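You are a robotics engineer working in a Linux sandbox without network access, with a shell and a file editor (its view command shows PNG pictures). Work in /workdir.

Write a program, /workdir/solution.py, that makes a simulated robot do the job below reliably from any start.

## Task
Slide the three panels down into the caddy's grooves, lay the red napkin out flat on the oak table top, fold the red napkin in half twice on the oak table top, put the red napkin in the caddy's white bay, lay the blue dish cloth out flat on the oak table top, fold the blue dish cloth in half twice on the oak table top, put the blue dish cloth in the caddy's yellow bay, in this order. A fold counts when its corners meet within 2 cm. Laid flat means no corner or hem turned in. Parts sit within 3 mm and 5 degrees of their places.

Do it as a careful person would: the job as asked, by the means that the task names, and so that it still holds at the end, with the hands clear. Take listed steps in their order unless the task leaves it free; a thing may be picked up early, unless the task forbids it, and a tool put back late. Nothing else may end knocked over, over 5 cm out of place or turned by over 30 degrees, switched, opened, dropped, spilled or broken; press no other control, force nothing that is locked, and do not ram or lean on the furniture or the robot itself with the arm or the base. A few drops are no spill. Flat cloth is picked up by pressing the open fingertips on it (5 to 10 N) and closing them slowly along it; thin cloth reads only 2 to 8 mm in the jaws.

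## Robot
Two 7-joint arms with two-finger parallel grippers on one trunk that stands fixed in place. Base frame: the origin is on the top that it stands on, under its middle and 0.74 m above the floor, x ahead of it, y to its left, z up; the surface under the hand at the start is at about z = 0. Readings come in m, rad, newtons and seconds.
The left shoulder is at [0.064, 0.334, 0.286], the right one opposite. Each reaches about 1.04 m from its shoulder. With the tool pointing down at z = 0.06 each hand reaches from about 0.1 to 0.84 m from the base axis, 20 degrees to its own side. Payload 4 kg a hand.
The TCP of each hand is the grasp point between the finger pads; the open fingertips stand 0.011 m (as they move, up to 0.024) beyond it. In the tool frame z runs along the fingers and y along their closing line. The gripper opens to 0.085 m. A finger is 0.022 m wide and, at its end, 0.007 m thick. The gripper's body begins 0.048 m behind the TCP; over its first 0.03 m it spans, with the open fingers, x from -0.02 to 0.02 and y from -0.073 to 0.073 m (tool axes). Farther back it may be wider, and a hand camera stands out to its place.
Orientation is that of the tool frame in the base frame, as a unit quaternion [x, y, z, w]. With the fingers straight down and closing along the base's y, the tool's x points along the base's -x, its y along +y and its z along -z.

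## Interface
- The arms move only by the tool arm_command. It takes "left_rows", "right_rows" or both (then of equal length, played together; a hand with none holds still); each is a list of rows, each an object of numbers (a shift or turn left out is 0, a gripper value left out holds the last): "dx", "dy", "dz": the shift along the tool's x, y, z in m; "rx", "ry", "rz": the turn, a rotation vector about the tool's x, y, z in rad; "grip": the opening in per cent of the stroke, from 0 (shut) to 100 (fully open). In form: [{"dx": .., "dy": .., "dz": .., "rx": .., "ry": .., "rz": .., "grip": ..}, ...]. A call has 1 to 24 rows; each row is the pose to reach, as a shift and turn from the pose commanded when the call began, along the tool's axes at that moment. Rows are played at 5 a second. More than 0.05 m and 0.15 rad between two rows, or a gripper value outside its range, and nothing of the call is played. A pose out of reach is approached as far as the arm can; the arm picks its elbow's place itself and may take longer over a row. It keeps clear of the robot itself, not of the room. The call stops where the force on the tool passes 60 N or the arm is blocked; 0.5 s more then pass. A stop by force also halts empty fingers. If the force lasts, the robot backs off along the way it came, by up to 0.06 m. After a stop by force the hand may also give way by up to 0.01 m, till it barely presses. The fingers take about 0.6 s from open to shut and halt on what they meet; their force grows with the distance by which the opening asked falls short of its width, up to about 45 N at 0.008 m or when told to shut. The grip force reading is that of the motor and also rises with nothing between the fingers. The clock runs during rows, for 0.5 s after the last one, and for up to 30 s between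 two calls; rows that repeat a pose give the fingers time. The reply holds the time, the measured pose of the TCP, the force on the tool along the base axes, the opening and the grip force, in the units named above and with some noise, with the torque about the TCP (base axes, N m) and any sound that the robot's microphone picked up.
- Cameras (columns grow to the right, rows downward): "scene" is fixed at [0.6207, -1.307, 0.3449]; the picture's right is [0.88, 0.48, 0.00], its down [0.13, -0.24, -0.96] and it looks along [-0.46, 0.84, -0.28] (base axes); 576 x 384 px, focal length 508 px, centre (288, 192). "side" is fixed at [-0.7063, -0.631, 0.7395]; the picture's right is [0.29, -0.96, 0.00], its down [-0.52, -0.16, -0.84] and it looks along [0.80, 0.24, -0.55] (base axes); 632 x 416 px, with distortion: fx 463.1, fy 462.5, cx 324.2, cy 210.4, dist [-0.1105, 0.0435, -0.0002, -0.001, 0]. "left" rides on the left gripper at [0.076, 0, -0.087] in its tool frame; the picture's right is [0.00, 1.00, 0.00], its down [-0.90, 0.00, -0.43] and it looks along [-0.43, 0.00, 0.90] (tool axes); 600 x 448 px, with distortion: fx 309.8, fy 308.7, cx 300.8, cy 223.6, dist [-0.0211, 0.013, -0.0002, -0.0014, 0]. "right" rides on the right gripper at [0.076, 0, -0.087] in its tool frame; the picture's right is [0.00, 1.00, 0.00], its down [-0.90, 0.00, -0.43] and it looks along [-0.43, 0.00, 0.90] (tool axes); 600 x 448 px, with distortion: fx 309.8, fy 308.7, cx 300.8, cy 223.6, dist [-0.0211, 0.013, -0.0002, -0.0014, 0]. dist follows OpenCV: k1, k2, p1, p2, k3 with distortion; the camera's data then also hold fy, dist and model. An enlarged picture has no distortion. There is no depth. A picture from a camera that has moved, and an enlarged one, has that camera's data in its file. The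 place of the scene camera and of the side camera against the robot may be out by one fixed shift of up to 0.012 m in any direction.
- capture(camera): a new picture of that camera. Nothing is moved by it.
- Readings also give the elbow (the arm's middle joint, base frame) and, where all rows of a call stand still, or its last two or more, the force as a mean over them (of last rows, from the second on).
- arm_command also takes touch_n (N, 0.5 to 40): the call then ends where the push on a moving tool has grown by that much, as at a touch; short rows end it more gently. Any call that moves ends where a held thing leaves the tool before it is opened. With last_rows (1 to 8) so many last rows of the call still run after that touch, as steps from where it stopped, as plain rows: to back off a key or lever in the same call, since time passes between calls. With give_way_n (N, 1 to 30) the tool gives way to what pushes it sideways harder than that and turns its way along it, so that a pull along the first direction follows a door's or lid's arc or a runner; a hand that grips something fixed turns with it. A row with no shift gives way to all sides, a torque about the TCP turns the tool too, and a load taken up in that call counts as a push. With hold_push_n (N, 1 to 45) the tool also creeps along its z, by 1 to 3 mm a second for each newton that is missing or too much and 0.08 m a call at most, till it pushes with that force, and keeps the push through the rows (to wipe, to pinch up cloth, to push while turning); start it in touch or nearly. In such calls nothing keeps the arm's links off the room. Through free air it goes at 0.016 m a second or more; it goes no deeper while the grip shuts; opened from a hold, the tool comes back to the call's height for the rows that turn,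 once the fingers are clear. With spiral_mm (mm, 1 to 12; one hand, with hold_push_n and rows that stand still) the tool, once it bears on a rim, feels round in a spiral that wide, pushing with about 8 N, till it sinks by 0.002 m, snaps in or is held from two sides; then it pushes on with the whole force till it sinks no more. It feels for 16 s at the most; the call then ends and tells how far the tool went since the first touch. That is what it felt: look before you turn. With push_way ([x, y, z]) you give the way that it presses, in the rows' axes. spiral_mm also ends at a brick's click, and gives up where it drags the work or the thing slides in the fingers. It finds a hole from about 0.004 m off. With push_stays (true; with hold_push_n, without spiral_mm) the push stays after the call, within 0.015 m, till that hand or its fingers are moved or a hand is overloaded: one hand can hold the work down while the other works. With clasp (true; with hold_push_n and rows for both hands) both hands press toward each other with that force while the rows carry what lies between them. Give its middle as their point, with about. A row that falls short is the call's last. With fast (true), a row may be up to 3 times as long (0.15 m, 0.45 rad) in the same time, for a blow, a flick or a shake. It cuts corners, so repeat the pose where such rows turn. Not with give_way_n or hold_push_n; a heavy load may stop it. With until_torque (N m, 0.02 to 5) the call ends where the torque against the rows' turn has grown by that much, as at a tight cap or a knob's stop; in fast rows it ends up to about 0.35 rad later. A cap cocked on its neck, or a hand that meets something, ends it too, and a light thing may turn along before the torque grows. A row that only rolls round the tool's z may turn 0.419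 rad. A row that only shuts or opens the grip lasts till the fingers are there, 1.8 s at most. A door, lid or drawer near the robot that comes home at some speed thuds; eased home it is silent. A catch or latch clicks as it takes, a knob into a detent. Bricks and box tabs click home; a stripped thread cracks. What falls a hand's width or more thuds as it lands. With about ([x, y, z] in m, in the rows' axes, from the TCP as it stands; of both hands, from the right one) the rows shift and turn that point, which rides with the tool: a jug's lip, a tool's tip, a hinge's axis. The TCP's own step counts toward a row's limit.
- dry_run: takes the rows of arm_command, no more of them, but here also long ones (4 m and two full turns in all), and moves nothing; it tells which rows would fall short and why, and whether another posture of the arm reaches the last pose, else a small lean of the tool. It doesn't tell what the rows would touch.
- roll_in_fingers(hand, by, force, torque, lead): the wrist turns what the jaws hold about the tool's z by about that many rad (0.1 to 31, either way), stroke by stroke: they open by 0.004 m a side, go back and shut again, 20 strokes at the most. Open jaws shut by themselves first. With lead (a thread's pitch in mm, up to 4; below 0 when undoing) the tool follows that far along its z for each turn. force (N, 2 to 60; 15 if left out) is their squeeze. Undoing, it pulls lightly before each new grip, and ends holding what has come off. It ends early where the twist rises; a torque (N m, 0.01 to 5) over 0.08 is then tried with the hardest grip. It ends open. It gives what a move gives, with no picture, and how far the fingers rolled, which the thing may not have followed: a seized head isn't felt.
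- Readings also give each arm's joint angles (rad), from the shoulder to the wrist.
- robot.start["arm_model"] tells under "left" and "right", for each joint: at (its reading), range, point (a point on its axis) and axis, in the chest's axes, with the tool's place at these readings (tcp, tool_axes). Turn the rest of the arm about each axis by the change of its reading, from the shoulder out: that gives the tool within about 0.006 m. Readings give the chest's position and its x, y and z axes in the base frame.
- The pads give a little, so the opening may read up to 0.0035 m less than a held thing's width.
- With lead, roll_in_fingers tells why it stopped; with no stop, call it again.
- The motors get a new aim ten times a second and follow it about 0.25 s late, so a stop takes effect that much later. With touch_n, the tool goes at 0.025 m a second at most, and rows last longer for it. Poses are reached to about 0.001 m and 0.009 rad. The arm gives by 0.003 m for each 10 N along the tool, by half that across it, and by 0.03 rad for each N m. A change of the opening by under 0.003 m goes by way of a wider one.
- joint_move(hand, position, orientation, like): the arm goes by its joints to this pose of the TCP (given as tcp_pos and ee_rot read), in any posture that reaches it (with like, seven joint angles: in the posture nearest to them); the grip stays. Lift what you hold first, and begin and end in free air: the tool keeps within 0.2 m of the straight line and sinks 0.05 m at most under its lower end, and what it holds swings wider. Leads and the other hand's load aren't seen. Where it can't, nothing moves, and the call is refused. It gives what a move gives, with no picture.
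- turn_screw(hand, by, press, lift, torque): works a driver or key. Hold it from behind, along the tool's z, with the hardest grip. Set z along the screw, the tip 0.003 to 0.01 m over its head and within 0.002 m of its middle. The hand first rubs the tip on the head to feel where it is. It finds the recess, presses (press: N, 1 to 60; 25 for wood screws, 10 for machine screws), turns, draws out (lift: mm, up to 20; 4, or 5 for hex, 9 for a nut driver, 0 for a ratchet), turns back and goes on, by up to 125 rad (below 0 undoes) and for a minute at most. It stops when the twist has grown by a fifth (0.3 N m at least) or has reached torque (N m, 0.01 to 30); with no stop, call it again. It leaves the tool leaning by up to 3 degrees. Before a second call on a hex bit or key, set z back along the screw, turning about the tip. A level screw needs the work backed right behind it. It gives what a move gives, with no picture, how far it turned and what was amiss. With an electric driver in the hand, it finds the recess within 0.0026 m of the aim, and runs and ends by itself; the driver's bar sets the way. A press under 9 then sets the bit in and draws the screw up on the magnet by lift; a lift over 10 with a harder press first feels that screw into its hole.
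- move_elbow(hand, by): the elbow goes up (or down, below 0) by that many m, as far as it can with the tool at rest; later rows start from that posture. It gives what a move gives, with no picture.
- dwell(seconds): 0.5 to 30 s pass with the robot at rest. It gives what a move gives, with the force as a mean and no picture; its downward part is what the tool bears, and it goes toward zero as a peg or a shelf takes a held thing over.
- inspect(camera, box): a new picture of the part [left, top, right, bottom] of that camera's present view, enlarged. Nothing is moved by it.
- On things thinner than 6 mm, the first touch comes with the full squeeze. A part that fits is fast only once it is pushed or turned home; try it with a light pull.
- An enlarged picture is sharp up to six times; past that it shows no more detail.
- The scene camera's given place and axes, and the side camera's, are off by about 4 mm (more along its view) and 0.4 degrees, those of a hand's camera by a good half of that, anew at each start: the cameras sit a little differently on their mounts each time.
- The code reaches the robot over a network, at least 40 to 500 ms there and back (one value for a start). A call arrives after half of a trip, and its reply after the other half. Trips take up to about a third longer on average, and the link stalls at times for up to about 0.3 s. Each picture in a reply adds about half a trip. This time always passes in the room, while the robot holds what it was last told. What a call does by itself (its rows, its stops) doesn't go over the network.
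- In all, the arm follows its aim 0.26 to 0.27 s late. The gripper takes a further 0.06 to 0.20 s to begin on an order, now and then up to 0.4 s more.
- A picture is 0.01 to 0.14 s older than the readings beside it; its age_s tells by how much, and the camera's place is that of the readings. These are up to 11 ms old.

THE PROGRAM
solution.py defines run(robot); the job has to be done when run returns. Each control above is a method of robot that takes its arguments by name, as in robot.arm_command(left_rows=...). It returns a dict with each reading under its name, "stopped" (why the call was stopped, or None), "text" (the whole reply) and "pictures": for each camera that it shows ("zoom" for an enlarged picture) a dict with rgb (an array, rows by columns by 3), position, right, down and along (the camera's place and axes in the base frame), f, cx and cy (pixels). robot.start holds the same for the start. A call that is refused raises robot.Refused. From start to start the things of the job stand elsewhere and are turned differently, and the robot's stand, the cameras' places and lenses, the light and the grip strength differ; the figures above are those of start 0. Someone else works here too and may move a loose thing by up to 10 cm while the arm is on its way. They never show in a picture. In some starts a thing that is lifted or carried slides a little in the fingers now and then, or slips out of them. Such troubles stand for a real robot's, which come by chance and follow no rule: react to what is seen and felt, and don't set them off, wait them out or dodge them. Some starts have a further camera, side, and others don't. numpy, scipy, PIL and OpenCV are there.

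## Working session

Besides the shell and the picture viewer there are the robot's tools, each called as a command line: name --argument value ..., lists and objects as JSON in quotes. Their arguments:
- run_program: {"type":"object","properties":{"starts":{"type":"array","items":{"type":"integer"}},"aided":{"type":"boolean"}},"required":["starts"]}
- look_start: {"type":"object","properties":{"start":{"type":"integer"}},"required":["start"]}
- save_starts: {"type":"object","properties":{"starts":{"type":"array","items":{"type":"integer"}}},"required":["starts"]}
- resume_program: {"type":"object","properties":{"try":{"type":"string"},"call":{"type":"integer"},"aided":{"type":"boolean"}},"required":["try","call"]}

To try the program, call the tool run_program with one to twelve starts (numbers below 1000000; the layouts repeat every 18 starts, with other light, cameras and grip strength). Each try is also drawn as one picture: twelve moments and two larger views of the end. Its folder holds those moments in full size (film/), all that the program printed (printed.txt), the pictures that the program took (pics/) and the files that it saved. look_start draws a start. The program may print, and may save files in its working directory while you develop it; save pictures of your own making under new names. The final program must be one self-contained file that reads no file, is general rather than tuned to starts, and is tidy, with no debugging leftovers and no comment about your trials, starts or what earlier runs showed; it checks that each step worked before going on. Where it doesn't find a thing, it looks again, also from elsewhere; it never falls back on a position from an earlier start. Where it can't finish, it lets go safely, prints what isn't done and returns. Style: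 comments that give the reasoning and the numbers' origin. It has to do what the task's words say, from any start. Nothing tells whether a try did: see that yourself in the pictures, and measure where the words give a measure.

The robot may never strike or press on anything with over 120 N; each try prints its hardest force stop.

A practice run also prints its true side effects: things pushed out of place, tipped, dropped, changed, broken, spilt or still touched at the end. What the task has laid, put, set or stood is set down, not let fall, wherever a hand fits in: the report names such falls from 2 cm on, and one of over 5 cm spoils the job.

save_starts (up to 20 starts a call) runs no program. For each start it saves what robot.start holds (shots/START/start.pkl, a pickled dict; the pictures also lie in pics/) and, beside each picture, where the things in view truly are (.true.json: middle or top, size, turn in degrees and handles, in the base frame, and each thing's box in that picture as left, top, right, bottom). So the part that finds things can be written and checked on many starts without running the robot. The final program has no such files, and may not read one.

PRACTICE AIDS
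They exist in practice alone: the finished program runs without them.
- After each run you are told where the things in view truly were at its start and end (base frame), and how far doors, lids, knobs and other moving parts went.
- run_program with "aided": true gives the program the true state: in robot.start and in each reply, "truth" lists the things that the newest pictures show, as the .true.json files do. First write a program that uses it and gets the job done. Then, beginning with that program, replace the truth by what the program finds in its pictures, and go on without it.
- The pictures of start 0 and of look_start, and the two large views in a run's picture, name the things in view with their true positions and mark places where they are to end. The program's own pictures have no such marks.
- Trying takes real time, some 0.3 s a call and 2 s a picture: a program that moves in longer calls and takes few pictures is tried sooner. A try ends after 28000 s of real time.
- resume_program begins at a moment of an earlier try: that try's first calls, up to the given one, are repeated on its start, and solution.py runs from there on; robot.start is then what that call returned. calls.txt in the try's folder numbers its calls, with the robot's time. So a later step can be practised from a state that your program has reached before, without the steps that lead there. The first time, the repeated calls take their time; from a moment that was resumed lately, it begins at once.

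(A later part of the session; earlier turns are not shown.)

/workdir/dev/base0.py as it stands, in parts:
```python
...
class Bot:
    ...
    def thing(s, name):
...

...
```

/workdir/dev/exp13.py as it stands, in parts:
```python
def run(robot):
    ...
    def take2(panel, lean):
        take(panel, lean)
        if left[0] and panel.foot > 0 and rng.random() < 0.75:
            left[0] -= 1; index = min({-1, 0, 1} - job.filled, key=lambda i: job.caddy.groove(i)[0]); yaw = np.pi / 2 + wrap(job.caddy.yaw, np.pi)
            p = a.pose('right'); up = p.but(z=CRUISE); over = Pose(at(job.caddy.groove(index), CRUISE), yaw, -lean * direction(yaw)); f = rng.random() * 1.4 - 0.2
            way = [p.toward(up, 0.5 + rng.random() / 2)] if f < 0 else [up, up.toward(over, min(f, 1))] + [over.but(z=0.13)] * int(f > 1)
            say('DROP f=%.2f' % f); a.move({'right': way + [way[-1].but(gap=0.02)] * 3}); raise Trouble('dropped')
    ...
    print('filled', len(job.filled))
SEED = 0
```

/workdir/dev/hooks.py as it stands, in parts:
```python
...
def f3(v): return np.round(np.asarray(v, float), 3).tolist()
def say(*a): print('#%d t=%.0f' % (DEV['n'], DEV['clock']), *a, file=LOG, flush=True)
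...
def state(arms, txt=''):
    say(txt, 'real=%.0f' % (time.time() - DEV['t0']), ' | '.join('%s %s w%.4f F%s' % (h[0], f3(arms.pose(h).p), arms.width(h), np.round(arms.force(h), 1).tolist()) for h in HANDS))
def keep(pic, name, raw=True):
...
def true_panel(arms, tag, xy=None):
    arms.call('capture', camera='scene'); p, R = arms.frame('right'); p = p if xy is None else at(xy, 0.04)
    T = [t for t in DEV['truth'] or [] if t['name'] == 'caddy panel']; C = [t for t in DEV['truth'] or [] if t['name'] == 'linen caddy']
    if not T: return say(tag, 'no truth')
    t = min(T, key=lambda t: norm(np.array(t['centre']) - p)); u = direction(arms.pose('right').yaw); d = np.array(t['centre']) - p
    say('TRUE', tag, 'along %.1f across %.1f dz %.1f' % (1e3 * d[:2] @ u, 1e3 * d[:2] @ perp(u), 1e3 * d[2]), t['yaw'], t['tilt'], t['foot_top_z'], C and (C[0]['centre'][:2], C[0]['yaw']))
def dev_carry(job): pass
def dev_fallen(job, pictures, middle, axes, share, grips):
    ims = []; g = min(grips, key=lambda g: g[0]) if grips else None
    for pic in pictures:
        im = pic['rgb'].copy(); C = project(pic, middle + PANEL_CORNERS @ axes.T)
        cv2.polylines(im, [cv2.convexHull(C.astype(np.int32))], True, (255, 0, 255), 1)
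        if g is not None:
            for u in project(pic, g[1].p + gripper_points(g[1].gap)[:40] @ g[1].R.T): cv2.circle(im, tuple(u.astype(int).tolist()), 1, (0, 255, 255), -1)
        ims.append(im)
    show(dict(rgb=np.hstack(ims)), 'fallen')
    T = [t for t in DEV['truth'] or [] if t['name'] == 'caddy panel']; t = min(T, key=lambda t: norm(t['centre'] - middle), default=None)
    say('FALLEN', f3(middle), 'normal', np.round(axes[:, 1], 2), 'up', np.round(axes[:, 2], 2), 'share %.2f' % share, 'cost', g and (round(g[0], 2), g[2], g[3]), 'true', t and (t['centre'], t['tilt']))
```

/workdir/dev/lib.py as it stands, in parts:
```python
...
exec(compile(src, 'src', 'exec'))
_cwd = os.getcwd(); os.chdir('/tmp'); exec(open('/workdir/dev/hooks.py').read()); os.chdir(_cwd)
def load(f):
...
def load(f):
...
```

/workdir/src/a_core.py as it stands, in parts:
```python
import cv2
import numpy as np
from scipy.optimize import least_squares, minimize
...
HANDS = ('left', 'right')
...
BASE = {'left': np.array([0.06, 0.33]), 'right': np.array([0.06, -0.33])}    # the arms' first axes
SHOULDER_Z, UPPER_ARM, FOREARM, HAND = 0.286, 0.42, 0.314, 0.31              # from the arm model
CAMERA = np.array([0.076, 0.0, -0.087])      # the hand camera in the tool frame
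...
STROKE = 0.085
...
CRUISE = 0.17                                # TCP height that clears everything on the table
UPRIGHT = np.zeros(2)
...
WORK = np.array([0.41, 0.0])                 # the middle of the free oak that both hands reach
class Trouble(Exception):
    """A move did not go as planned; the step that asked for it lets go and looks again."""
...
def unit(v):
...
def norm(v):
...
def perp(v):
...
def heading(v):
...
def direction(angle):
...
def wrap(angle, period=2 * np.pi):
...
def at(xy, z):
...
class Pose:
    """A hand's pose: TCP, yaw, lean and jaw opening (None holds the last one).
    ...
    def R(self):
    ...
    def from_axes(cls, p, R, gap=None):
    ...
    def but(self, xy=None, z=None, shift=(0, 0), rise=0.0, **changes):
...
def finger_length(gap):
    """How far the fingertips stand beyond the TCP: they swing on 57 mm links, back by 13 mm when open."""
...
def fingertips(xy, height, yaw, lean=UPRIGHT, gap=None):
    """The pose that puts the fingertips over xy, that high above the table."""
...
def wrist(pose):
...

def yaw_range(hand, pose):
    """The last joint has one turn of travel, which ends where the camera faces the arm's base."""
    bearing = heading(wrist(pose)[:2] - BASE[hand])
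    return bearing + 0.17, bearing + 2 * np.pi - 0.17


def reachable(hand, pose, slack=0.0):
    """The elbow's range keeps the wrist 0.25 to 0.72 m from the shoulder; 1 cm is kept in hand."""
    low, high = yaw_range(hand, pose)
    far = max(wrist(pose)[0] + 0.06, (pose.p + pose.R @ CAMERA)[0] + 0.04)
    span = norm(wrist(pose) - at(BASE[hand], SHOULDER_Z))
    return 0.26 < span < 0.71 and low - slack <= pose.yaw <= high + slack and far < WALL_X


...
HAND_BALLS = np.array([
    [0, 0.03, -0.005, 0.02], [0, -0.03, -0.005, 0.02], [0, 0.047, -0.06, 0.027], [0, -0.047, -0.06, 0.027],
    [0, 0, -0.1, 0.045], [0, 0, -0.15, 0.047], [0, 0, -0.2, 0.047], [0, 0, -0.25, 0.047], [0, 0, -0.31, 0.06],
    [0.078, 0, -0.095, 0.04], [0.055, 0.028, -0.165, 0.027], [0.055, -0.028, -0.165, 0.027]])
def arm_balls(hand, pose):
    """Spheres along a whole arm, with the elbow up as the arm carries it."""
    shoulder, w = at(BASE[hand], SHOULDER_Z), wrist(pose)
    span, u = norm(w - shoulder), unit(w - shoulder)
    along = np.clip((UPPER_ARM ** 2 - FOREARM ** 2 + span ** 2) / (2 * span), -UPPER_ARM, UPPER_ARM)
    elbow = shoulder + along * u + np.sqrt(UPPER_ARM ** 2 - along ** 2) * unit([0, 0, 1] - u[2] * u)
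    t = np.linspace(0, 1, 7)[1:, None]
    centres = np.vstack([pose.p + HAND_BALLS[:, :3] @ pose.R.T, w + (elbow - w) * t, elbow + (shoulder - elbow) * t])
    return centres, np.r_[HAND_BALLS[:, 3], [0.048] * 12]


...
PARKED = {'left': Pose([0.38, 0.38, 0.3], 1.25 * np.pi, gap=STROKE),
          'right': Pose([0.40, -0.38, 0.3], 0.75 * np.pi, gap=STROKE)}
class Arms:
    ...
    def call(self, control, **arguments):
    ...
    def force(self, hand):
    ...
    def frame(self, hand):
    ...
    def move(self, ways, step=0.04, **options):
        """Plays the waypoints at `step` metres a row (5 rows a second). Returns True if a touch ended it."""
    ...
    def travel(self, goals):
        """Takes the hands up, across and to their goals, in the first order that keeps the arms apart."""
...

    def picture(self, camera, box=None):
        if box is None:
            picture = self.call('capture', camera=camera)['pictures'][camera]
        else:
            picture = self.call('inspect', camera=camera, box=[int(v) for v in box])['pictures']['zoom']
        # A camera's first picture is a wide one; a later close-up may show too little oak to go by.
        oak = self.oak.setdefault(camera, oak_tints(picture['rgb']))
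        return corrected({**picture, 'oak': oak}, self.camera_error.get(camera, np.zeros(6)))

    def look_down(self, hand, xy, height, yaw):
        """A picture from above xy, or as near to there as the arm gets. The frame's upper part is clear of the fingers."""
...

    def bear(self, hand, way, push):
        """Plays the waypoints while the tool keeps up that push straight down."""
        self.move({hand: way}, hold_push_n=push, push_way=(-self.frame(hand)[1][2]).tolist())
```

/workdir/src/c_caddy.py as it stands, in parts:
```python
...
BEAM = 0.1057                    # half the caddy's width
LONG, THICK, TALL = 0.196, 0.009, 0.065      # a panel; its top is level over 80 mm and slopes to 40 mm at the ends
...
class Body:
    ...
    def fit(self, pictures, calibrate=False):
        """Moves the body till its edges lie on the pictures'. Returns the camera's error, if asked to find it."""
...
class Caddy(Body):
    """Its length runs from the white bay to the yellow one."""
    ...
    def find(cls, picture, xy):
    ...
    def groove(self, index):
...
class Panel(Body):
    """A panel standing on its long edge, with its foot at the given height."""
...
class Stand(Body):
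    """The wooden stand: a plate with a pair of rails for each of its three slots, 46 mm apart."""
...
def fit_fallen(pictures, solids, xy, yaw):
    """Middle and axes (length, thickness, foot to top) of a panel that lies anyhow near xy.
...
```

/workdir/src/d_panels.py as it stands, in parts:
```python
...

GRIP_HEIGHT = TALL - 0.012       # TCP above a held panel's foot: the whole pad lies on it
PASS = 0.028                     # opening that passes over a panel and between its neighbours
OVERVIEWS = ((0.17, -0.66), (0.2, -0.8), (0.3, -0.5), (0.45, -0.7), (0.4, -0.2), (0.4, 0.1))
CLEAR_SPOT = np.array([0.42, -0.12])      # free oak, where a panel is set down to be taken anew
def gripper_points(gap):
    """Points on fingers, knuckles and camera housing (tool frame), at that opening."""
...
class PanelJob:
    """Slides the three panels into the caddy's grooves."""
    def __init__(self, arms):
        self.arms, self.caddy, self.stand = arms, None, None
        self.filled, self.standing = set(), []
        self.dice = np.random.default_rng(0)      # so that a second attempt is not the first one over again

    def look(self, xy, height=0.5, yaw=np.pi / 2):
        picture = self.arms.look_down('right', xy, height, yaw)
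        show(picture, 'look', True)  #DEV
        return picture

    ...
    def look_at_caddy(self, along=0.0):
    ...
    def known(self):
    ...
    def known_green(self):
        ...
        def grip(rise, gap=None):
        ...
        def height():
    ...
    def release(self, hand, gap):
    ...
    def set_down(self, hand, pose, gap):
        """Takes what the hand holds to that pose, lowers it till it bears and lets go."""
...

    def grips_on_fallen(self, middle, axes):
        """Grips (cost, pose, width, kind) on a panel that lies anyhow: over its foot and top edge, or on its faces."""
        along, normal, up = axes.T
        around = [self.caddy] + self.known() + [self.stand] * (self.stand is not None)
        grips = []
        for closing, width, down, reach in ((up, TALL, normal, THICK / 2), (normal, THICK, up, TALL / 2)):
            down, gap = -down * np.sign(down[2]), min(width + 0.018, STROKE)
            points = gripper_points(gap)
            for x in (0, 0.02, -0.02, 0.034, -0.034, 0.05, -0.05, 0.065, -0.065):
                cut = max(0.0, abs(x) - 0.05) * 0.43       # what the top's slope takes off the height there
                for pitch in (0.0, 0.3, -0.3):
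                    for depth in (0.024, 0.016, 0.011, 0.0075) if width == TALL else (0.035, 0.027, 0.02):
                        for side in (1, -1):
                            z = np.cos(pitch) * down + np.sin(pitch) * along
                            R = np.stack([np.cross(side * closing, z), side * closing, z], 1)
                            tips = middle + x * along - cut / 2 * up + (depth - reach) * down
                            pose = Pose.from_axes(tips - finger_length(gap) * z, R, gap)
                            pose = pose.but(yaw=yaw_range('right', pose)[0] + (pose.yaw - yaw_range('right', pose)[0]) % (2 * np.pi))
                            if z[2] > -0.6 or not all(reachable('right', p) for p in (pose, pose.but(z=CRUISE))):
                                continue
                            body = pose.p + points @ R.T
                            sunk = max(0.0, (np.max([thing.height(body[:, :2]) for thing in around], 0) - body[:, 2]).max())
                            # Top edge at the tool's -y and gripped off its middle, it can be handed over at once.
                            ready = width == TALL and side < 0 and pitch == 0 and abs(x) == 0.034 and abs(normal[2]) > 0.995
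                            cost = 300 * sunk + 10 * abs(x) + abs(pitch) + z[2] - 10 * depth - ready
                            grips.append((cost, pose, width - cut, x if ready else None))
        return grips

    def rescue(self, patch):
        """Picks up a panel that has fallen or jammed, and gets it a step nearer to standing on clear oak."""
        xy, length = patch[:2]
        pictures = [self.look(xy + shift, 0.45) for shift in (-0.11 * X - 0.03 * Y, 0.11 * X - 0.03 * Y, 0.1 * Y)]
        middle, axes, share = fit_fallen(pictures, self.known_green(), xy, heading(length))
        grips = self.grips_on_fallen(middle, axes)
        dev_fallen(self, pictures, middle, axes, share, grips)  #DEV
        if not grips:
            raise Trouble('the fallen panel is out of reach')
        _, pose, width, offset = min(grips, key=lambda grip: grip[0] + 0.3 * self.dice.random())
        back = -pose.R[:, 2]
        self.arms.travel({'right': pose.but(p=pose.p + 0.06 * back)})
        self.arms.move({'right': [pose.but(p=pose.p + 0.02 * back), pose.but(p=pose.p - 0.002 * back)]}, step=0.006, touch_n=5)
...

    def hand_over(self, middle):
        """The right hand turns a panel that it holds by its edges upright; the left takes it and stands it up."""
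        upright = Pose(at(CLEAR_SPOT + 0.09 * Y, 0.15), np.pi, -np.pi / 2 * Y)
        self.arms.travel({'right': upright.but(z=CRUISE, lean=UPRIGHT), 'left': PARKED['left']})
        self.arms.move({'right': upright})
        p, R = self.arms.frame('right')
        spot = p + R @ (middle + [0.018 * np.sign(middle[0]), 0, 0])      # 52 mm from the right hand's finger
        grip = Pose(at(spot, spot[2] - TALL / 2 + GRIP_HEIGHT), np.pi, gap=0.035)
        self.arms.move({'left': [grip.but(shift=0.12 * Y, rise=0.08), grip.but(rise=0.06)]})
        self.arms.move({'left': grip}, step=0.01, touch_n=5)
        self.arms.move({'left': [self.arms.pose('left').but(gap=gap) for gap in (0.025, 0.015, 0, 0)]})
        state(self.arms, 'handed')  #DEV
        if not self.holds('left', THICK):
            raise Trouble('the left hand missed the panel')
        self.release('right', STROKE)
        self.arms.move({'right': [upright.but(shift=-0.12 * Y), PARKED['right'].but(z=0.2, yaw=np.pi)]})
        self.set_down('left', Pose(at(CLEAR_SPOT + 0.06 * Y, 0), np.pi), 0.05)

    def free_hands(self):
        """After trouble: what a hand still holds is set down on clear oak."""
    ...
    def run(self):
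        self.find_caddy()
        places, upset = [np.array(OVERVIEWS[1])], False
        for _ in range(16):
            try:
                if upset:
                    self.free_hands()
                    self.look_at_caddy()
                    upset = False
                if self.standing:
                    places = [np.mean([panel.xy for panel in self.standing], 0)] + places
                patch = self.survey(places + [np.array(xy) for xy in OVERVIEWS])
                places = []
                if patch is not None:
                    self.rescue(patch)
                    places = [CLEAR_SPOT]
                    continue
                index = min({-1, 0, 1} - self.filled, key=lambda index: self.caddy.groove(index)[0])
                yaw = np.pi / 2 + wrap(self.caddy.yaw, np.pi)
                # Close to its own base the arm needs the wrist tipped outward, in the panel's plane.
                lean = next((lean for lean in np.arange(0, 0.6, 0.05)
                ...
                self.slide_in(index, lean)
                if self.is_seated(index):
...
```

View /workdir/dev/v/a.jpg

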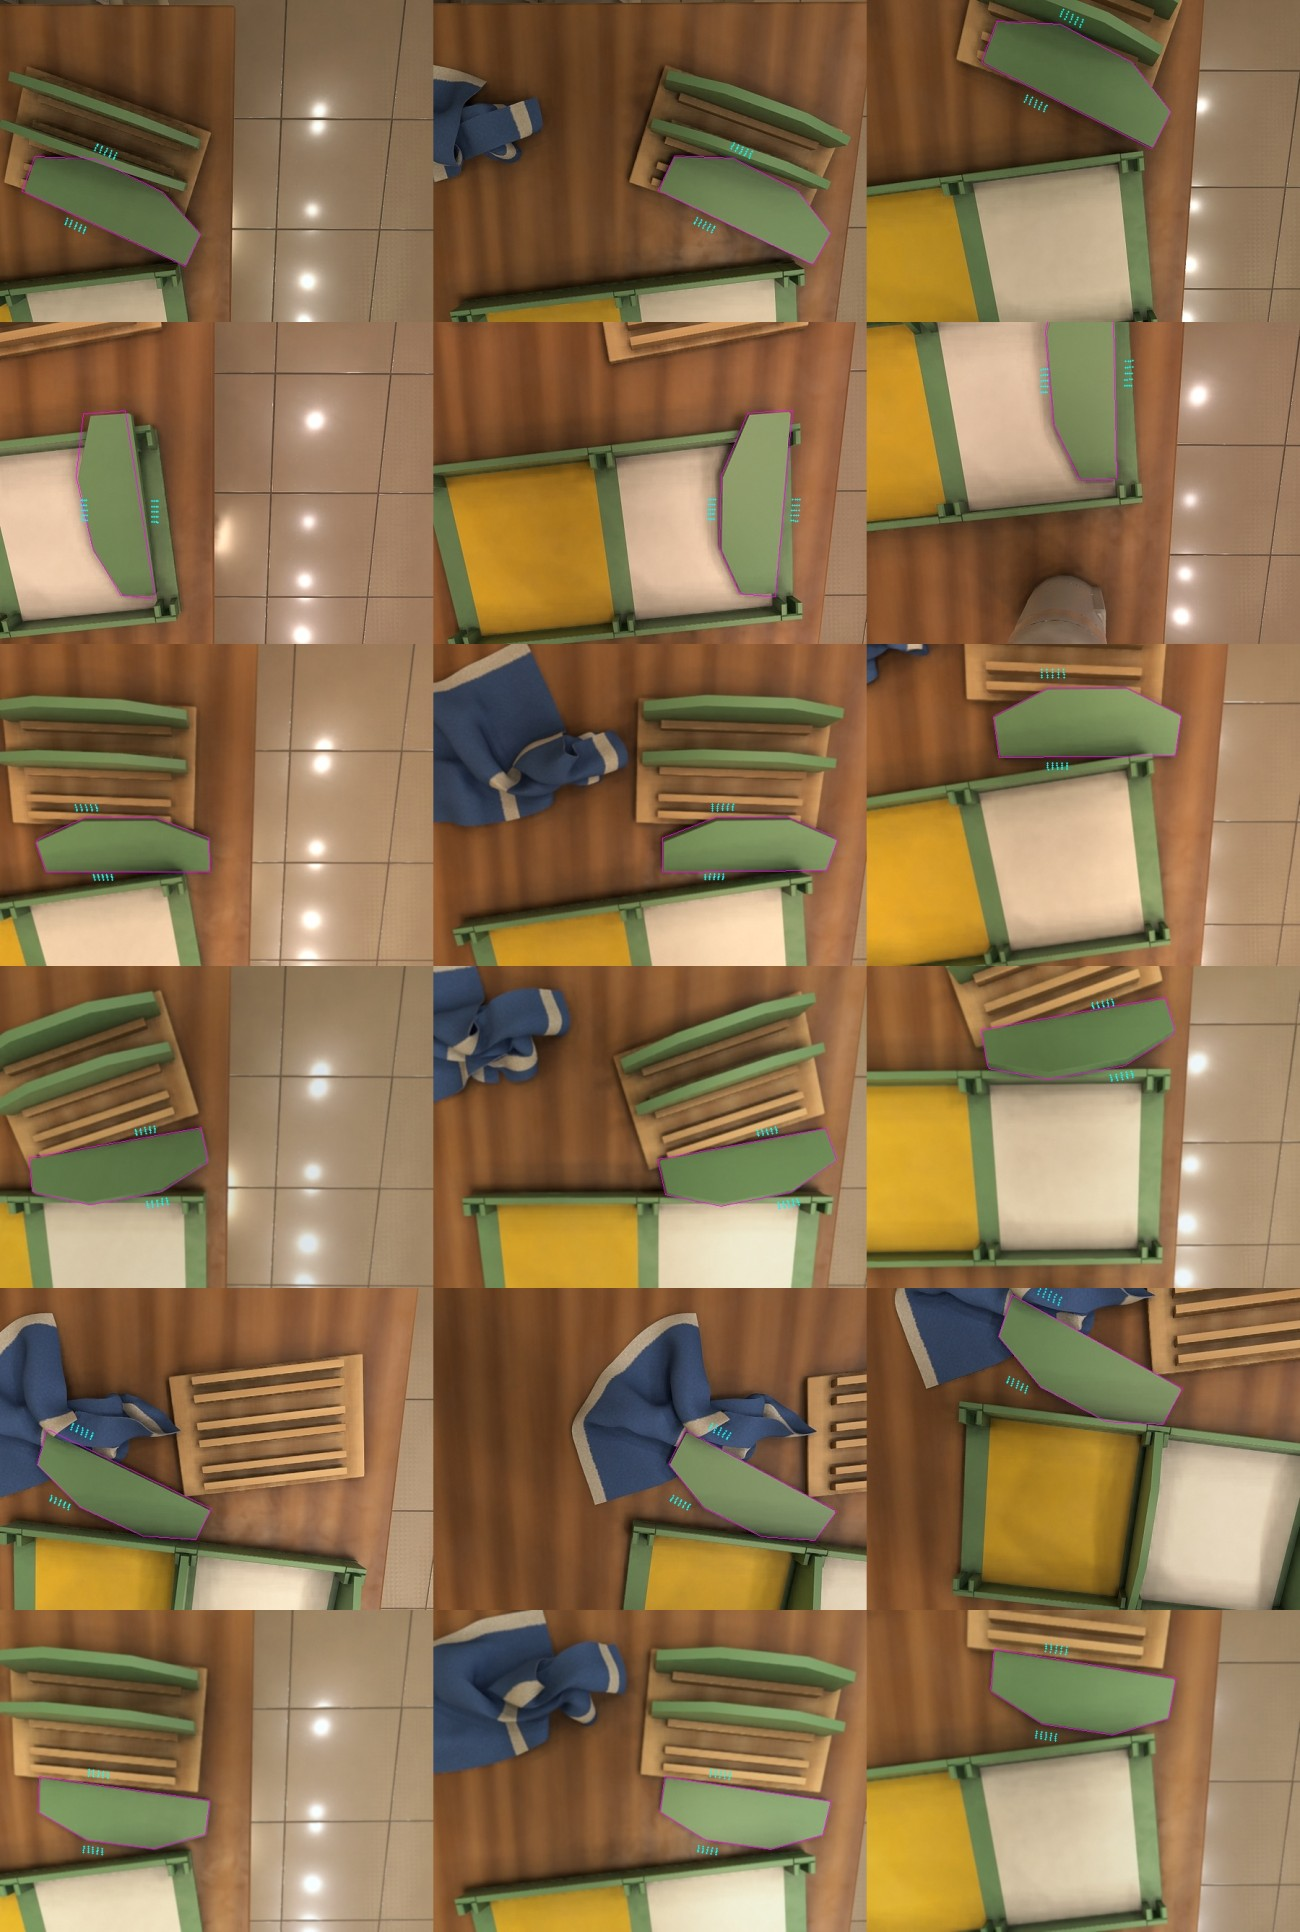

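```bash
cd /workdir && grep -v 'joint 6 at\|grip force\|fell short' runs/016_start5/log.txt | cut -c1-220 | tail -n +26; grep -n 'thud\|left the tool' runs/014*/log.txt runs/015*/log.txt | cut -c1-200; grep -A12 '^11[01]\b' runs/016_start5/calls.txt | cut -c1-200 | head -8; python3 - <<'EOF'
import pickle
s=pickle.load(open('shots/0/start.pkl','rb'))
import pprint; pprint.pprint(s['arm_model']['right'],width=200,compact=True)
EOF
```

```text
#117 t=219 survey [0.42, -0.12] 0 [107.5]
#126 t=230 FALLEN [0.322, -0.075, 0.007] normal [ 0.05 -0.03 -1.  ] up [ 0.88 -0.47  0.06] share 0.99 cost (np.float64(-1.73), 0.065, 0.034) true ([0.322, -0.072, 0.005], 90)
#129 t=241 rescue grip real=433 l [0.38, 0.38, 0.3] w0.0851 F[0.4, 0.2, -0.0] | r [0.338, -0.043, 0.02] w0.0653 F[-1.7, 0.4, 3.9]
#135 t=260 handed real=465 l [0.475, -0.019, 0.17] w0.0096 F[0.1, 3.7, 0.7] | r [0.42, -0.033, 0.149] w0.0653 F[-0.3, -4.0, -1.4]
#143 t=281 survey [0.42, -0.12] 1 []
#154 t=302 slide 0 z -9.8 T 0.14
#156 t=304   drawn 1.2
#158 t=307 slide 1 z -10.9 T 0.16
#161 t=313   drawn 2.9
#163 t=315 slide 2 z -10.8 T 0.13
#166 t=321 TRUE seat along 1.7 across -0.2 dz -19.8 83.0 0 [0.008, 0.073] ([0.192, -0.561], -97.0)
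#170 t=328 seated? 1 0.8125
#170 t=328 END real=580
runs/014_start18/log.txt:9:#23 t=41 ['stopped in row 11 (right hand): the held thing left the tool; the commanded pose is now the measured one']
runs/014_start18/log.txt:22:<run_path>.Trouble: stopped in row 11 (right hand): the held thing left the tool; the commanded pose is now the measured one
runs/014_start20/log.txt:43:#77 t=154 ['stopped in row 15 (right hand): the held thing left the tool; the commanded pose is now the measured one']
runs/014_start20/log.txt:56:<run_path>.Trouble: stopped in row 15 (right hand): the held thing left the tool; the commanded pose is now the measured one
110 202.0 s arm_command
111 206.5 s arm_command
112 207.3 s arm_command
113 212.4 s arm_command
114 214.7 s arm_command
115 218.6 s arm_command
116 219.4 s arm_command
117 219.6 s inspect
{'at': [-0.38554, 0.2447, 0.37036, 1.4488, -0.08849, 1.46433, -2.38639],
 'axis': [[0.0, 0.0, 1.0], [0.3761, 0.9266, 0.0], [-0.2245, 0.0911, -0.9702], [0.676, 0.7316, -0.0877], [-0.724, 0.6816, 0.1061], [0.6855, 0.7281, 0.0001], [-0.0002, 0.0, 1.0]],
 'point': [[0.06, -0.33, -0.1283], [0.058, -0.335, 0.0], [0.1028, -0.3601, 0.2042], [0.1543, -0.3746, 0.4077], [0.3095, -0.512, 0.385], [0.3863, -0.584, 0.3738], [0.3865, -0.5839, 0.2063]],
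 'range': [[-3.05433, 3.05433], [-2.19911, 2.19911], [-3.05433, 3.05433], [0.03491, 2.53073], [-3.05433, 3.05433], [-2.04204, 2.04204], [-3.05433, 3.05433]],
 'slides': [False, False, False, False, False, False, False],
 'tcp': [0.3865, -0.5839, 0.0643],
 'tool_axes': [[-1.0, 0.0001, -0.0002], [0.0001, 1.0, 0.0], [0.0002, 0.0, -1.0]]}
```

```bash
cd /workdir && python3 - <<'EOF'
exec(open('dev/lib.py').read())
def j6(hand,pose):
    shoulder, w = at(BASE[hand], SHOULDER_Z), wrist(pose)
    span, u = norm(w - shoulder), unit(w - shoulder)
    along = np.clip((UPPER_ARM ** 2 - FOREARM ** 2 + span ** 2) / (2 * span), -UPPER_ARM, UPPER_ARM)
    elbow = shoulder + along * u + np.sqrt(UPPER_ARM ** 2 - along ** 2) * unit([0, 0, 1] - u[2] * u)
    return round(span,3), round(np.arccos(unit(w-elbow)@pose.R[:,2]),3)
for p in ([0.4,-0.118,0.494],[0.359,-0.086,0.493],[0.317,-0.067,0.492],[0.274,-0.045,0.49]):
    print(j6('right',Pose(p,np.pi/2,0.2*Y)))
def view(xy,h,yaw):
    pose = Pose(at(xy, h), yaw, 0.2 * direction(yaw), STROKE); return pose.but(p=pose.p - pose.R @ CAMERA)
for xy,h,yaw in [(WORK,0.6,np.pi),((0.17,-0.66),0.6,np.pi/2),((0.35,-0.8),0.5,np.pi/2),((0.19,-0.55),0.5,1.45*np.pi),((0.42,-0.12),0.5,np.pi/2),((0.42,-0.12),0.6,np.pi),((0.3,-0.5),0.6,np.pi/2),((0.45,-0.7),0.6,np.pi/2),((0.4,0.1),0.6,np.pi),((0.2,-0.8),0.6,np.pi/2)]:
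    print(xy,h,round(yaw,2),j6('right',view(xy,h,yaw)))
print(j6('left',view((0.37,0.25),0.6,np.pi)))
for p in ([0.36,-0.66,0.33],[0.33,-0.64,0.5],[0.37,-0.22,0.5],[0.41,-0.22,0.45],[0.59,-0.14,0.345]): print(p,j6('right',Pose(p,np.pi)))
EOF
```

```text
(0.673, np.float64(2.075))
(0.666, np.float64(2.077))
(0.657, np.float64(2.072))
(0.651, np.float64(2.072))
[0.41 0.  ] 0.6 3.14 (0.656, np.float64(1.816))
(0.17, -0.66) 0.6 1.57 (0.57, np.float64(1.722))
(0.35, -0.8) 0.5 1.57 (0.618, np.float64(1.487))
(0.19, -0.55) 0.5 4.56 (0.548, np.float64(1.747))
(0.42, -0.12) 0.5 1.57 (0.642, np.float64(1.819))
(0.42, -0.12) 0.6 3.14 (0.608, np.float64(1.735))
(0.3, -0.5) 0.6 1.57 (0.573, np.float64(1.849))
(0.45, -0.7) 0.6 1.57 (0.695, np.float64(1.915))
(0.4, 0.1) 0.6 3.14 (0.708, np.float64(1.982))
(0.2, -0.8) 0.6 1.57 (0.641, np.float64(1.727))
(0.557, np.float64(1.732))
[0.36, -0.66, 0.33] (0.569, np.float64(1.431))
[0.33, -0.64, 0.5] (0.666, np.float64(1.97))
[0.37, -0.22, 0.5] (0.619, np.float64(1.913))
[0.41, -0.22, 0.45] (0.599, np.float64(1.757))
[0.59, -0.14, 0.345] (0.673, np.float64(1.673))
```

```bash
cd /workdir && grep -h 'out of reach' runs/00[6-9]*/log.txt runs/01[0-3]*/log.txt | sed 's/.*\[//' | cut -c1-220 | sed 's/row [0-9]*//g' | sort | uniq -c | sort -rn | head -20; grep -h -A2 'out of reach' runs/01[1-3]*/log.txt | cut -c1-200 | head -30
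```

```text
      2 'right hand out of reach, approached as far as the arm can:  (: joint 4 at its end (1 is at the shoulder); short by 0.008 m and 0.017 rad)']
      2 'right hand out of reach, approached as far as the arm can:  (: joint 4 at its end (1 is at the shoulder); short by 0.008 m and 0.0 rad)']
      1 'right hand out of reach, approached as far as the arm can:  (: the arm would meet the other arm; short by 0.023 m and 0.017 rad)', 'stops so far: 5, the hardest at 60 N']
      1 'right hand out of reach, approached as far as the arm can:  (: the arm would meet the other arm; short by 0.004 m and 0.0 rad)', 'stops so far: 5, the hardest at 60 N']
      1 'right hand out of reach, approached as far as the arm can:  (: joint 6, 7 at its end (1 is at the shoulder); short by 0.009 m and 0.07 rad)']
      1 'right hand out of reach, approached as far as the arm can:  (: joint 4 at its end (1 is at the shoulder); short by 0.032 m and 0.0 rad)']
      1 'right hand out of reach, approached as far as the arm can:  (: joint 4 at its end (1 is at the shoulder); short by 0.009 m and 0.017 rad)']
      1 'right hand out of reach, approached as far as the arm can:  (: joint 4 at its end (1 is at the shoulder); short by 0.001 m and 0.0 rad)']
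      1 'left hand out of reach, approached as far as the arm can:  (: the arm would meet the other arm; short by 0.037 m and 0.087 rad)']
      1 'left hand out of reach, approached as far as the arm can:  (: the arm would meet the other arm; short by 0.031 m and 0.0 rad)']
      1 'left hand out of reach, approached as far as the arm can:  (: the arm would meet the other arm; short by 0.017 m and 0.035 rad)']
      1 'left hand out of reach, approached as far as the arm can:  (: the arm would meet the other arm; short by 0.016 m and 0.122 rad)', 'right hand out of reach, approached as far as the arm can:  (: t
      1 'left hand out of reach, approached as far as the arm can:  (: the arm would meet the other arm; short by 0.016 m and 0.087 rad)']
      1 'left hand out of reach, approached as far as the arm can:  (: the arm would meet the other arm; short by 0.012 m and 0.07 rad)', 'right hand out of reach, approached as far as the arm can:  (: the ar
      1 'left hand out of reach, approached as far as the arm can:  (: the arm would meet the other arm; short by 0.006 m and 0.07 rad)']
      1 'left hand out of reach, approached as far as the arm can:  (: the arm would meet the other arm; short by 0.006 m and 0.017 rad)', 'stops so far: 3', 'stopped in  (left hand): the arm was blocked (hand on 
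      1 'left hand out of reach, approached as far as the arm can:  (: the arm would meet the other arm; short by 0.006 m and 0.0 rad)']
      1 'left hand out of reach, approached as far as the arm can:  (: the arm would meet the other arm; short by 0.003 m and 0.0 rad)']
      1 'left hand out of reach, approached as far as the arm can:  (: joint 4, 6 at its end (1 is at the shoulder); short by 0.022 m and 0.017 rad)']
      1 'left hand out of reach, approached as far as the arm can:  (: joint 4 at its end (1 is at the shoulder); short by 0.041 m and 0.0 rad)']
#128 t=355 ['right hand out of reach, approached as far as the arm can: row 11 (row 11: joint 6, 7 at its end (1 is at the shoulder); short by 0.009 m and 0.07 rad)']
#128 t=355 Traceback (most recent call last):
  File "solution.py", line 826, in run
--
#124 t=349 ['left hand out of reach, approached as far as the arm can: row 13 (row 13: joint 4, 6 at its end (1 is at the shoulder); short by 0.022 m and 0.017 rad)']
#124 t=349 TROUBLE a hand fell short
#129 t=359 RESULT flip90plain A351 None
--
#136 t=337 TROUBLE the fold line is out of reach
#139 t=339 FP (3, 0.065, 16)
#143 t=357 pinched real=1108 l [0.462, 0.115, 0.025] w0.0021 F[0.1, -0.1, 3.6] | r [0.415, -0.094, 0.026] w0.0023 F[-0.2, 0.4, 3.4]
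--
#140 t=351 TROUBLE the fold line is out of reach
#143 t=353 END real=1062
--
#152 t=326 TROUBLE the fold line is out of reach
#152 t=326  real=885 l [0.38, 0.379, 0.299] w0.0853 F[0.2, -0.6, 0.2] | r [0.353, -0.04, 0.5] w0.0851 F[0.0, 0.0, 0.3]
#158 t=334 down gap 0.046 real=899 l [0.428, 0.054, 0.023] w0.0464 F[0.5, -0.1, 1.1] | r [0.401, -0.381, 0.174] w0.0851 F[0.2, -0.2, -0.2]
--
#166 t=375 ['left hand out of reach, approached as far as the arm can: row 14 (row 14: joint 1 at its end (1 is at the shoulder); short by 0.015 m and 0.14 rad)']
#166 t=375 TROUBLE a hand fell short
#166 t=375  real=1093 l [0.292, 0.047, 0.18] w0.0503 F[-0.2, 0.3, -0.4] | r [0.506, 0.045, 0.181] w0.0503 F[-0.5, 0.1, 0.2]
--
#157 t=365 ['left hand out of reach, approached as far as the arm can: row 12 (row 12: the arm would meet the other arm; short by 0.006 m and 0.07 rad)']
#157 t=365 TROUBLE a hand fell short
#157 t=365  real=971 l [0.313, 0.075, 0.184] w0.0505 F[0.0, -0.2, 0.1] | r [0.518, 0.019, 0.202] w0.0505 F[-0.2, -0.1, 0.2]
--
#131 t=307 TROUBLE the fold line is out of reach
#131 t=307  real=845 l [0.379, 0.381, 0.3] w0.0850 F[1.5, 1.3, -0.7] | r [0.353, -0.0, 0.499] w0.0849 F[0.7, -0.5, 0.1]
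#137 t=317 down gap 0.046 real=861 l [0.476, 0.199, 0.023] w0.0465 F[-0.6, 0.0, 0.3] | r [0.399, -0.38, 0.17] w0.0849 F[-0.1, 0.1, 0.3]
```

```bash
cd /workdir && python3 - <<'EOF'
import pickle
for k in (0,5):
  s=pickle.load(open(f'shots/{k}/start.pkl','rb'))
  print(s['arm_model']['left']['range'], s['arm_model']['left']['at'], s['left_tcp_pos'])
EOF
grep -l 'joint 1 at' runs/*/log.txt; f=$(grep -l 'joint 1 at' runs/*/log.txt | head -1); grep -B6 'joint 1 at' $f | cut -c1-200
```

```text
[[-3.05433, 3.05433], [-2.19911, 2.19911], [-3.05433, 3.05433], [0.03491, 2.53073], [-3.05433, 3.05433], [-2.04204, 2.04204], [-3.05433, 3.05433]] [0.79831, 0.35901, -0.02217, 1.27776, 0.00768, 1.50465, 2.32199] [0.3761, -0.0058, 0.3496]
[[-3.05433, 3.05433], [-2.19911, 2.19911], [-3.05433, 3.05433], [0.03491, 2.53073], [-3.05433, 3.05433], [-2.04204, 2.04204], [-3.05433, 3.05433]] [0.45588, 0.73618, -0.38275, 0.82659, 0.25377, 1.61426, 2.40681] [0.5433, -0.0035, 0.3052]
runs/012_start4/log.txt
#138 t=322 pressed real=986 l [0.272, 0.136, 0.024] w0.0458 F[1.2, -1.0, 3.8] | r [0.4, -0.38, 0.3] w0.0853 F[0.1, -0.1, 0.1]
#142 t=327 RESULT ironF A727 2 9 11 29
#149 t=336 pressed real=1025 l [0.378, 0.379, 0.301] w0.0851 F[0.1, 0.2, 0.1] | r [0.518, -0.063, 0.022] w0.0480 F[-0.6, 0.2, 5.0]
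#154 t=347 pressed real=1044 l [0.497, 0.155, 0.022] w0.0516 F[-0.6, -0.9, 5.0] | r [0.401, -0.38, 0.3] w0.0854 F[-0.4, 0.3, 0.1]
#159 t=358 pressed real=1069 l [0.286, 0.122, 0.017] w0.0703 F[0.2, -0.8, 4.3] | r [0.399, -0.38, 0.3] w0.0854 F[0.3, -0.1, 0.1]
#164 t=367 RESULT ironZ A741 2 4 6 20
#166 t=375 ['left hand out of reach, approached as far as the arm can: row 14 (row 14: joint 1 at its end (1 is at the shoulder); short by 0.015 m and 0.14 rad)']
```

```bash
cd /workdir && python3 - <<'EOF'
f='src/a_core.py'; s=open(f).read()
s=s.replace('''def yaw_range(hand, pose):''','''def elbow(hand, pose):
    """The arm carries its elbow up."""
    shoulder = at(BASE[hand], SHOULDER_Z)
    span, u = norm(wrist(pose) - shoulder), unit(wrist(pose) - shoulder)
    along = np.clip((UPPER_ARM ** 2 - FOREARM ** 2 + span ** 2) / (2 * span), -UPPER_ARM, UPPER_ARM)
    return shoulder + along * u + np.sqrt(UPPER_ARM ** 2 - along ** 2) * unit([0, 0, 1] - u[2] * u)


def yaw_range(hand, pose):''')
s=s.replace('''    """The elbow's range keeps the wrist 0.25 to 0.72 m from the shoulder; 1 cm is kept in hand."""''','''    """The elbow's range keeps the wrist 0.25 to 0.72 m from the shoulder, and the wrist bends by 2.04 rad at most."""''')
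s=s.replace('''    return 0.26 < span < 0.71 and low - slack''','''    bend = np.arccos(np.clip(unit(wrist(pose) - elbow(hand, pose)) @ pose.R[:, 2], -1, 1))
    return 0.26 < span < 0.71 and bend < 2.02 and low - slack''')
s=s.replace('''    """Spheres along a whole arm, with the elbow up as the arm carries it."""
    shoulder, w = at(BASE[hand], SHOULDER_Z), wrist(pose)
    span, u = norm(w - shoulder), unit(w - shoulder)
    along = np.clip((UPPER_ARM ** 2 - FOREARM ** 2 + span ** 2) / (2 * span), -UPPER_ARM, UPPER_ARM)
    elbow = shoulder + along * u + np.sqrt(UPPER_ARM ** 2 - along ** 2) * unit([0, 0, 1] - u[2] * u)
    t = np.linspace(0, 1, 7)[1:, None]
    centres = np.vstack([pose.p + HAND_BALLS[:, :3] @ pose.R.T, w + (elbow - w) * t, elbow + (shoulder - elbow) * t])
''','''    """Spheres along a whole arm."""
    w, e, shoulder = wrist(pose), elbow(hand, pose), at(BASE[hand], SHOULDER_Z)
    t = np.linspace(0, 1, 7)[1:, None]
    centres = np.vstack([pose.p + HAND_BALLS[:, :3] @ pose.R.T, w + (e - w) * t, e + (shoulder - e) * t])
''')
s=s.replace('''    def picture(self, camera, box=None):''','''    def untwist(self):
        """With the upper arm upright, the first and third joints can wind up against each other. Unwinds them."""
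        for hand in HANDS:
            if abs(self.reading[hand + '_joint angles'][2]) > 1.3:
                say('UNTWIST', hand, self.reading[hand + '_joint angles'])  #DEV
                self.move({hand: self.pose(hand).but(z=max(self.pose(hand).p[2], 0.25))})
                pose = PARKED[hand].but(yaw=np.pi)
                self.call('joint_move', hand=hand, position=pose.p.tolist(), like=[0, 0.15, 0, 1.7, 0, 1.3, 0],
                          orientation=Rotation.from_matrix(pose.R).as_quat().tolist())

    def picture(self, camera, box=None):''')
open(f,'w').write(s)

f='src/d_panels.py'; s=open(f).read()
s=s.replace("GRIP_HEIGHT = TALL - 0.012       # TCP above a held panel's foot: the whole pad lies on it","GRIP_HEIGHT = TALL - 0.02        # TCP above a held panel's foot: the fingertips stay 6 mm above the stand's rails")
s=s.replace("OVERVIEWS = ((0.17, -0.66), (0.2, -0.8), (0.3, -0.5), (0.45, -0.7), (0.4, -0.2), (0.4, 0.1))","OVERVIEWS = ((0.17, -0.66), (0.2, -0.8), (0.32, -0.5), (0.05, -0.6), (0.45, -0.7), (0.4, -0.2), (0.4, 0.1))")
s=s.replace("picture = self.arms.look_down('right', xy, height, yaw)\n        show","picture = self.arms.look_down('right', xy, height, yaw if xy[1] < -0.3 else np.pi)\n        show")
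a=s.index("    def grips_on_fallen"); b=s.index("    def hand_over")
s=s[:a]+'''    def grips_on_fallen(self, middle, axes):
        """Grips on a panel that lies anyhow: over its foot and top edge, or on its faces.

        Each is (cost, how far the hand would run into things, pose, width, whether ready to hand over)."""
        along, normal, up = axes.T
        around = [self.caddy] + self.known() + [self.stand] * (self.stand is not None)
        grips = []
        for closing, width, down, reach, depths in ((up, TALL, normal, THICK / 2, (0.024, 0.016, 0.011, 0.0075)),
                                                    (normal, THICK, up, TALL / 2, (0.035, 0.027, 0.02))):
            down, gap = -down * np.sign(down[2]), min(width + 0.018, STROKE)
            points = gripper_points(gap)
            roll = np.clip(np.arctan2(closing[2], -down[2]), -0.5, 0.5)      # what would set the fingers upright
            for x, pitch, turn, depth, side in product((0, 0.02, -0.02, 0.034, -0.034, 0.045, -0.045), (0, 0.3, -0.3),
                                                       (0, roll / 2, roll), depths, (1, -1)):
                y = side * (np.cos(turn) * closing + np.sin(turn) * down)
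                z = np.cos(pitch) * (np.cos(turn) * down - np.sin(turn) * closing) + np.sin(pitch) * along
                tips = middle + x * along + (depth - reach + abs(np.sin(turn)) * width / 2) * z
                pose = Pose.from_axes(tips - finger_length(gap) * z, np.stack([np.cross(y, z), y, z], 1), gap)
                low = yaw_range('right', pose)[0]
                pose = pose.but(yaw=low + (pose.yaw - low) % (2 * np.pi))
                if z[2] < -0.6 and all(reachable('right', p) for p in (pose, pose.but(z=CRUISE))):
                    body = pose.p + points @ pose.R.T
                    sunk = max(0.0, (np.max([thing.height(body[:, :2]) for thing in around], 0) - body[:, 2]).max())
                    # Flat, with its top edge at the tool's -y and gripped off its middle, it leaves room for the left hand.
                    ready = width == TALL and side < 0 and pitch == turn == 0 and abs(x) == 0.034 and abs(normal[2]) > 0.995
                    grips.append((300 * sunk + 10 * abs(x) + abs(pitch) + abs(turn) + z[2] - 10 * depth - ready, sunk, pose, width, ready))
        return grips

    def drag_free(self, middle, axes):
        """Presses shut fingertips on a panel that leaves the jaws no room, and draws it toward more room."""
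        offset = middle[:2] - self.caddy.xy
        aside, along = offset @ perp(self.caddy.along), unit(axes[:2, 0]) * np.sign(axes[0, 0])
        if abs(aside) < BEAM:
            way = [0.03 * unit(self.caddy.groove(0.5 * np.sign(offset @ self.caddy.along)) - middle[:2])]
        else:       # out of the lane between caddy and stand, then away from the caddy
            out = max(0.04, 0.27 - middle[0]) * along
            way = [out, out + 0.03 * np.sign(aside) * perp(self.caddy.along)]
        pose = fingertips(middle, middle[2], np.pi + wrap(heading(along), np.pi), gap=0.0)
        self.arms.travel({'right': pose.but(rise=0.04)})
        self.arms.move({'right': pose.but(rise=-0.005)}, step=0.005, touch_n=3)
        self.arms.bear('right', [self.arms.pose('right').but(shift=shift) for shift in [0 * X] + way], 5, step=0.008)

    def rescue(self, patch):
        """Gets a panel that has fallen or jammed a step nearer to standing on clear oak. Returns where it is then."""
        xy, length = patch[:2]
        pictures = [self.look(xy + shift, 0.45) for shift in (-0.11 * X - 0.03 * Y, 0.11 * X - 0.03 * Y, 0.1 * Y)]
        middle, axes, share = fit_fallen(pictures, self.known_green(), xy, heading(length))
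        grips = self.grips_on_fallen(middle, axes)
        dev_fallen(self, pictures, middle, axes, share, grips)  #DEV
        _, sunk, pose, width, ready = min(grips, key=lambda grip: grip[0] + 0.3 * self.dice.random(), default=(0, 1, 0, 0, 0))
        if sunk > 0.003 + 0.004 * self.drags or self.missed:
            self.drags, self.missed = self.drags + 1, False
            self.drag_free(middle, axes)
            return self.arms.pose('right').p[:2]
        back, self.missed = -pose.R[:, 2], True
        self.arms.travel({'right': pose.but(p=pose.p + 0.06 * back)})
        self.arms.move({'right': [pose.but(p=pose.p + 0.02 * back), pose.but(p=pose.p - 0.01 * back)]}, step=0.006, touch_n=5)
        now = self.arms.pose('right')
        self.arms.move({'right': [now.but(p=now.p + (0.001 + finger_length(max(gap, width)) - finger_length(pose.gap)) * back, gap=gap)
                                  for gap in (pose.gap - 0.006, pose.gap - 0.012, width, width - 0.015, width - 0.015)]})
        state(self.arms, 'rescue grip')  #DEV
        if self.arms.width('right') < max(width - 0.01, 0.004) or self.arms.width('right') > width + 0.006:
            self.release('right', pose.gap)
            raise Trouble('the grip missed the panel')
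        self.drags, self.missed = 0, False
        self.arms.move({'right': self.arms.pose('right').but(rise=0.04)}, step=0.01)
        if ready:
            self.hand_over(pose.R.T @ (middle - now.p))
        elif width == TALL:      # laid flat on clear oak, it is ready for that grip
            self.set_down('right', Pose(at(CLEAR_SPOT, 0), np.pi, gap=None).but(lean=self.level_lean(pose.R.T @ axes[:, 1])), STROKE)
        else:                    # held upright it just stands; held upside down it is tipped over
            self.set_down('right', Pose(at(CLEAR_SPOT, 0), np.pi, UPRIGHT if axes[2, 2] > 0 else 0.5 * Y), 0.06)
        return CLEAR_SPOT

    @staticmethod
    def level_lean(normal):
        """The lean at which a hand at yaw pi holds a panel level, given the panel's normal in the tool frame."""
        return np.array([normal[0], -normal[1]]) * np.sign(normal[2])

'''+s[b:]
s=s.replace("        self.filled, self.standing = set(), []\n","        self.filled, self.standing = set(), []\n        self.drags, self.missed = 0, False\n")
s=s.replace("""                    self.rescue(patch)
                    places = [CLEAR_SPOT]
""","""                    places = [self.rescue(patch)]
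""")
s=s.replace("""                    self.free_hands()
                    self.look_at_caddy()
""","""                    self.free_hands()
                    self.arms.untwist()
                    self.look_at_caddy()
""")
open(f,'w').write(s)
f='src/a_core.py'; s=open(f).read()
s=s.replace("import cv2\n","from itertools import product\n\nimport cv2\n",1)
s=s.replace('''    def bear(self, hand, way, push):''','''    def bear(self, hand, way, push, step=0.04):''').replace("self.move({hand: way}, hold_push_n=push, push_way","self.move({hand: way}, step, hold_push_n=push, push_way")
open(f,'w').write(s)
f='dev/hooks.py'; s=open(f).read()
s=s.replace("g[1].p + gripper_points(g[1].gap)[:40] @ g[1].R.T","g[2].p + gripper_points(g[2].gap)[:40] @ g[2].R.T").replace("(round(g[0], 2), g[2], g[3])","(round(g[0], 2), round(g[1], 4), g[3], g[4])")
s=s.replace("'%s %s w%.4f F%s' % (h[0], f3(arms.pose(h).p), arms.width(h), np.round(arms.force(h), 1).tolist())","'%s %s w%.4f F%s j%.1f' % (h[0], f3(arms.pose(h).p), arms.width(h), np.round(arms.force(h), 1).tolist(), arms.reading[h + '_joint angles'][2])")
open(f,'w').write(s)
EOF
cat > dev/t17.py <<'EOF'
exec(open('dev/lib.py').read())
import time
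# level_lean check
for n in ([0.2,0.1,0.97],[-0.3,0.2,-0.93]):
    n=unit(n); p=Pose([0,0,0],np.pi,PanelJob.level_lean(n)); print((p.R@n).round(3))
for s in (0,1,2,3,6,16,17):
    d=f'runs/016_start{s}'; k=int(os.path.basename(sorted(glob.glob(d+'/x*fallen.jpg'))[0])[1:4])
    P=[load(glob.glob(d+'/p%03d_look.pkl'%i)[0]) for i in (k-3,k-2,k-1)]; P0=[load(glob.glob(d+'/p%03d_look.pkl'%i)[0]) for i in (1,2,3,4)]
    job=PanelJob(None); job.caddy=Caddy.find(P0[0],(0.17,-0.66)); job.caddy.fit(P0[:3])
    T0=[t for t in P0[3]['truth'] if t['name']=='caddy panel']; job.stand=Stand(np.mean([t['centre'][:2] for t in T0],0),np.radians(T0[0]['yaw']))
    T=[t for t in P[0]['truth'] if t['name']=='caddy panel']; job.standing=[Panel(t['centre'][:2],np.radians(t['yaw']),t['foot_top_z'][0]) for t in T if t['tilt']<5]
    t=[t for t in T if t['tilt']>5][0]
    m,ax,sh=fit_fallen(P,job.known_green(),np.array(t['centre'][:2]),np.radians(t['yaw']))
    t0=time.time(); G=job.grips_on_fallen(m,ax); g=min(G,key=lambda g:g[0]); print(s,'%.1fs'%(time.time()-t0),m.round(3),t['centre'],ax[:,1].round(2),len(G),round(g[0],2),round(g[1],4),g[2].p.round(3),g[2].lean.round(2),g[3:])
EOF
python3 dev/t17.py
```

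```text
[ 0.002 -0.001 -1.   ]
[-0.007 -0.005  1.   ]
0 3.0s [ 0.058 -0.753  0.029] [0.059, -0.753, 0.029] [-0.02 -0.05  1.  ] 504 13.59 0.0511 [ 0.089 -0.768  0.038] [-0.02 -0.05] (0.065, np.True_)
1 2.1s [ 0.039 -0.582  0.042] [0.037, -0.584, 0.031] [-0.33 -0.27 -0.91] 232 -0.8 0.0 [ 0.039 -0.582  0.042] [ 0.34 -0.03] (0.065, False)
2 3.6s [ 0.08  -0.723  0.019] [0.081, -0.725, 0.018] [-0.    0.42  0.91] 656 -0.21 0.0 [ 0.125 -0.734  0.034] [ 0.   -0.63] (0.009, False)
3 2.9s [ 0.051 -0.68   0.028] [0.051, -0.68, 0.03] [-0.    0.45 -0.89] 522 2.12 0.0061 [-0.009 -0.671  0.05 ] [-0.5   0.52] (0.009, False)
6 3.2s [ 0.082 -0.696  0.006] [0.081, -0.695, 0.005] [ 0.    0.03 -1.  ] 504 4.99 0.0224 [ 0.116 -0.701  0.014] [-0.   -0.03] (0.065, np.True_)
16 3.1s [ 0.049 -0.719  0.023] [0.051, -0.72, 0.022] [0.03 0.28 0.96] 630 -1.07 0.0 [ 0.049 -0.718  0.027] [0.03 0.29] (0.065, False)
17 2.2s [ 0.19  -0.58   0.028] [0.19, -0.58, 0.027] [ 0.02 -0.34 -0.94] 294 -0.78 0.0 [ 0.191 -0.58   0.023] [-0.12  0.04] (0.065, False)
```

```bash
cd /workdir && sed -i 's/f = rng.random() \* 1.4 - 0.2/f = rng.random() * 1.0 + 0.15/; s/^SEED = 0/SEED = 100/' dev/exp13.py && python3 dev/build.py dev/exp13.py
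```

```text
1334 lines
```

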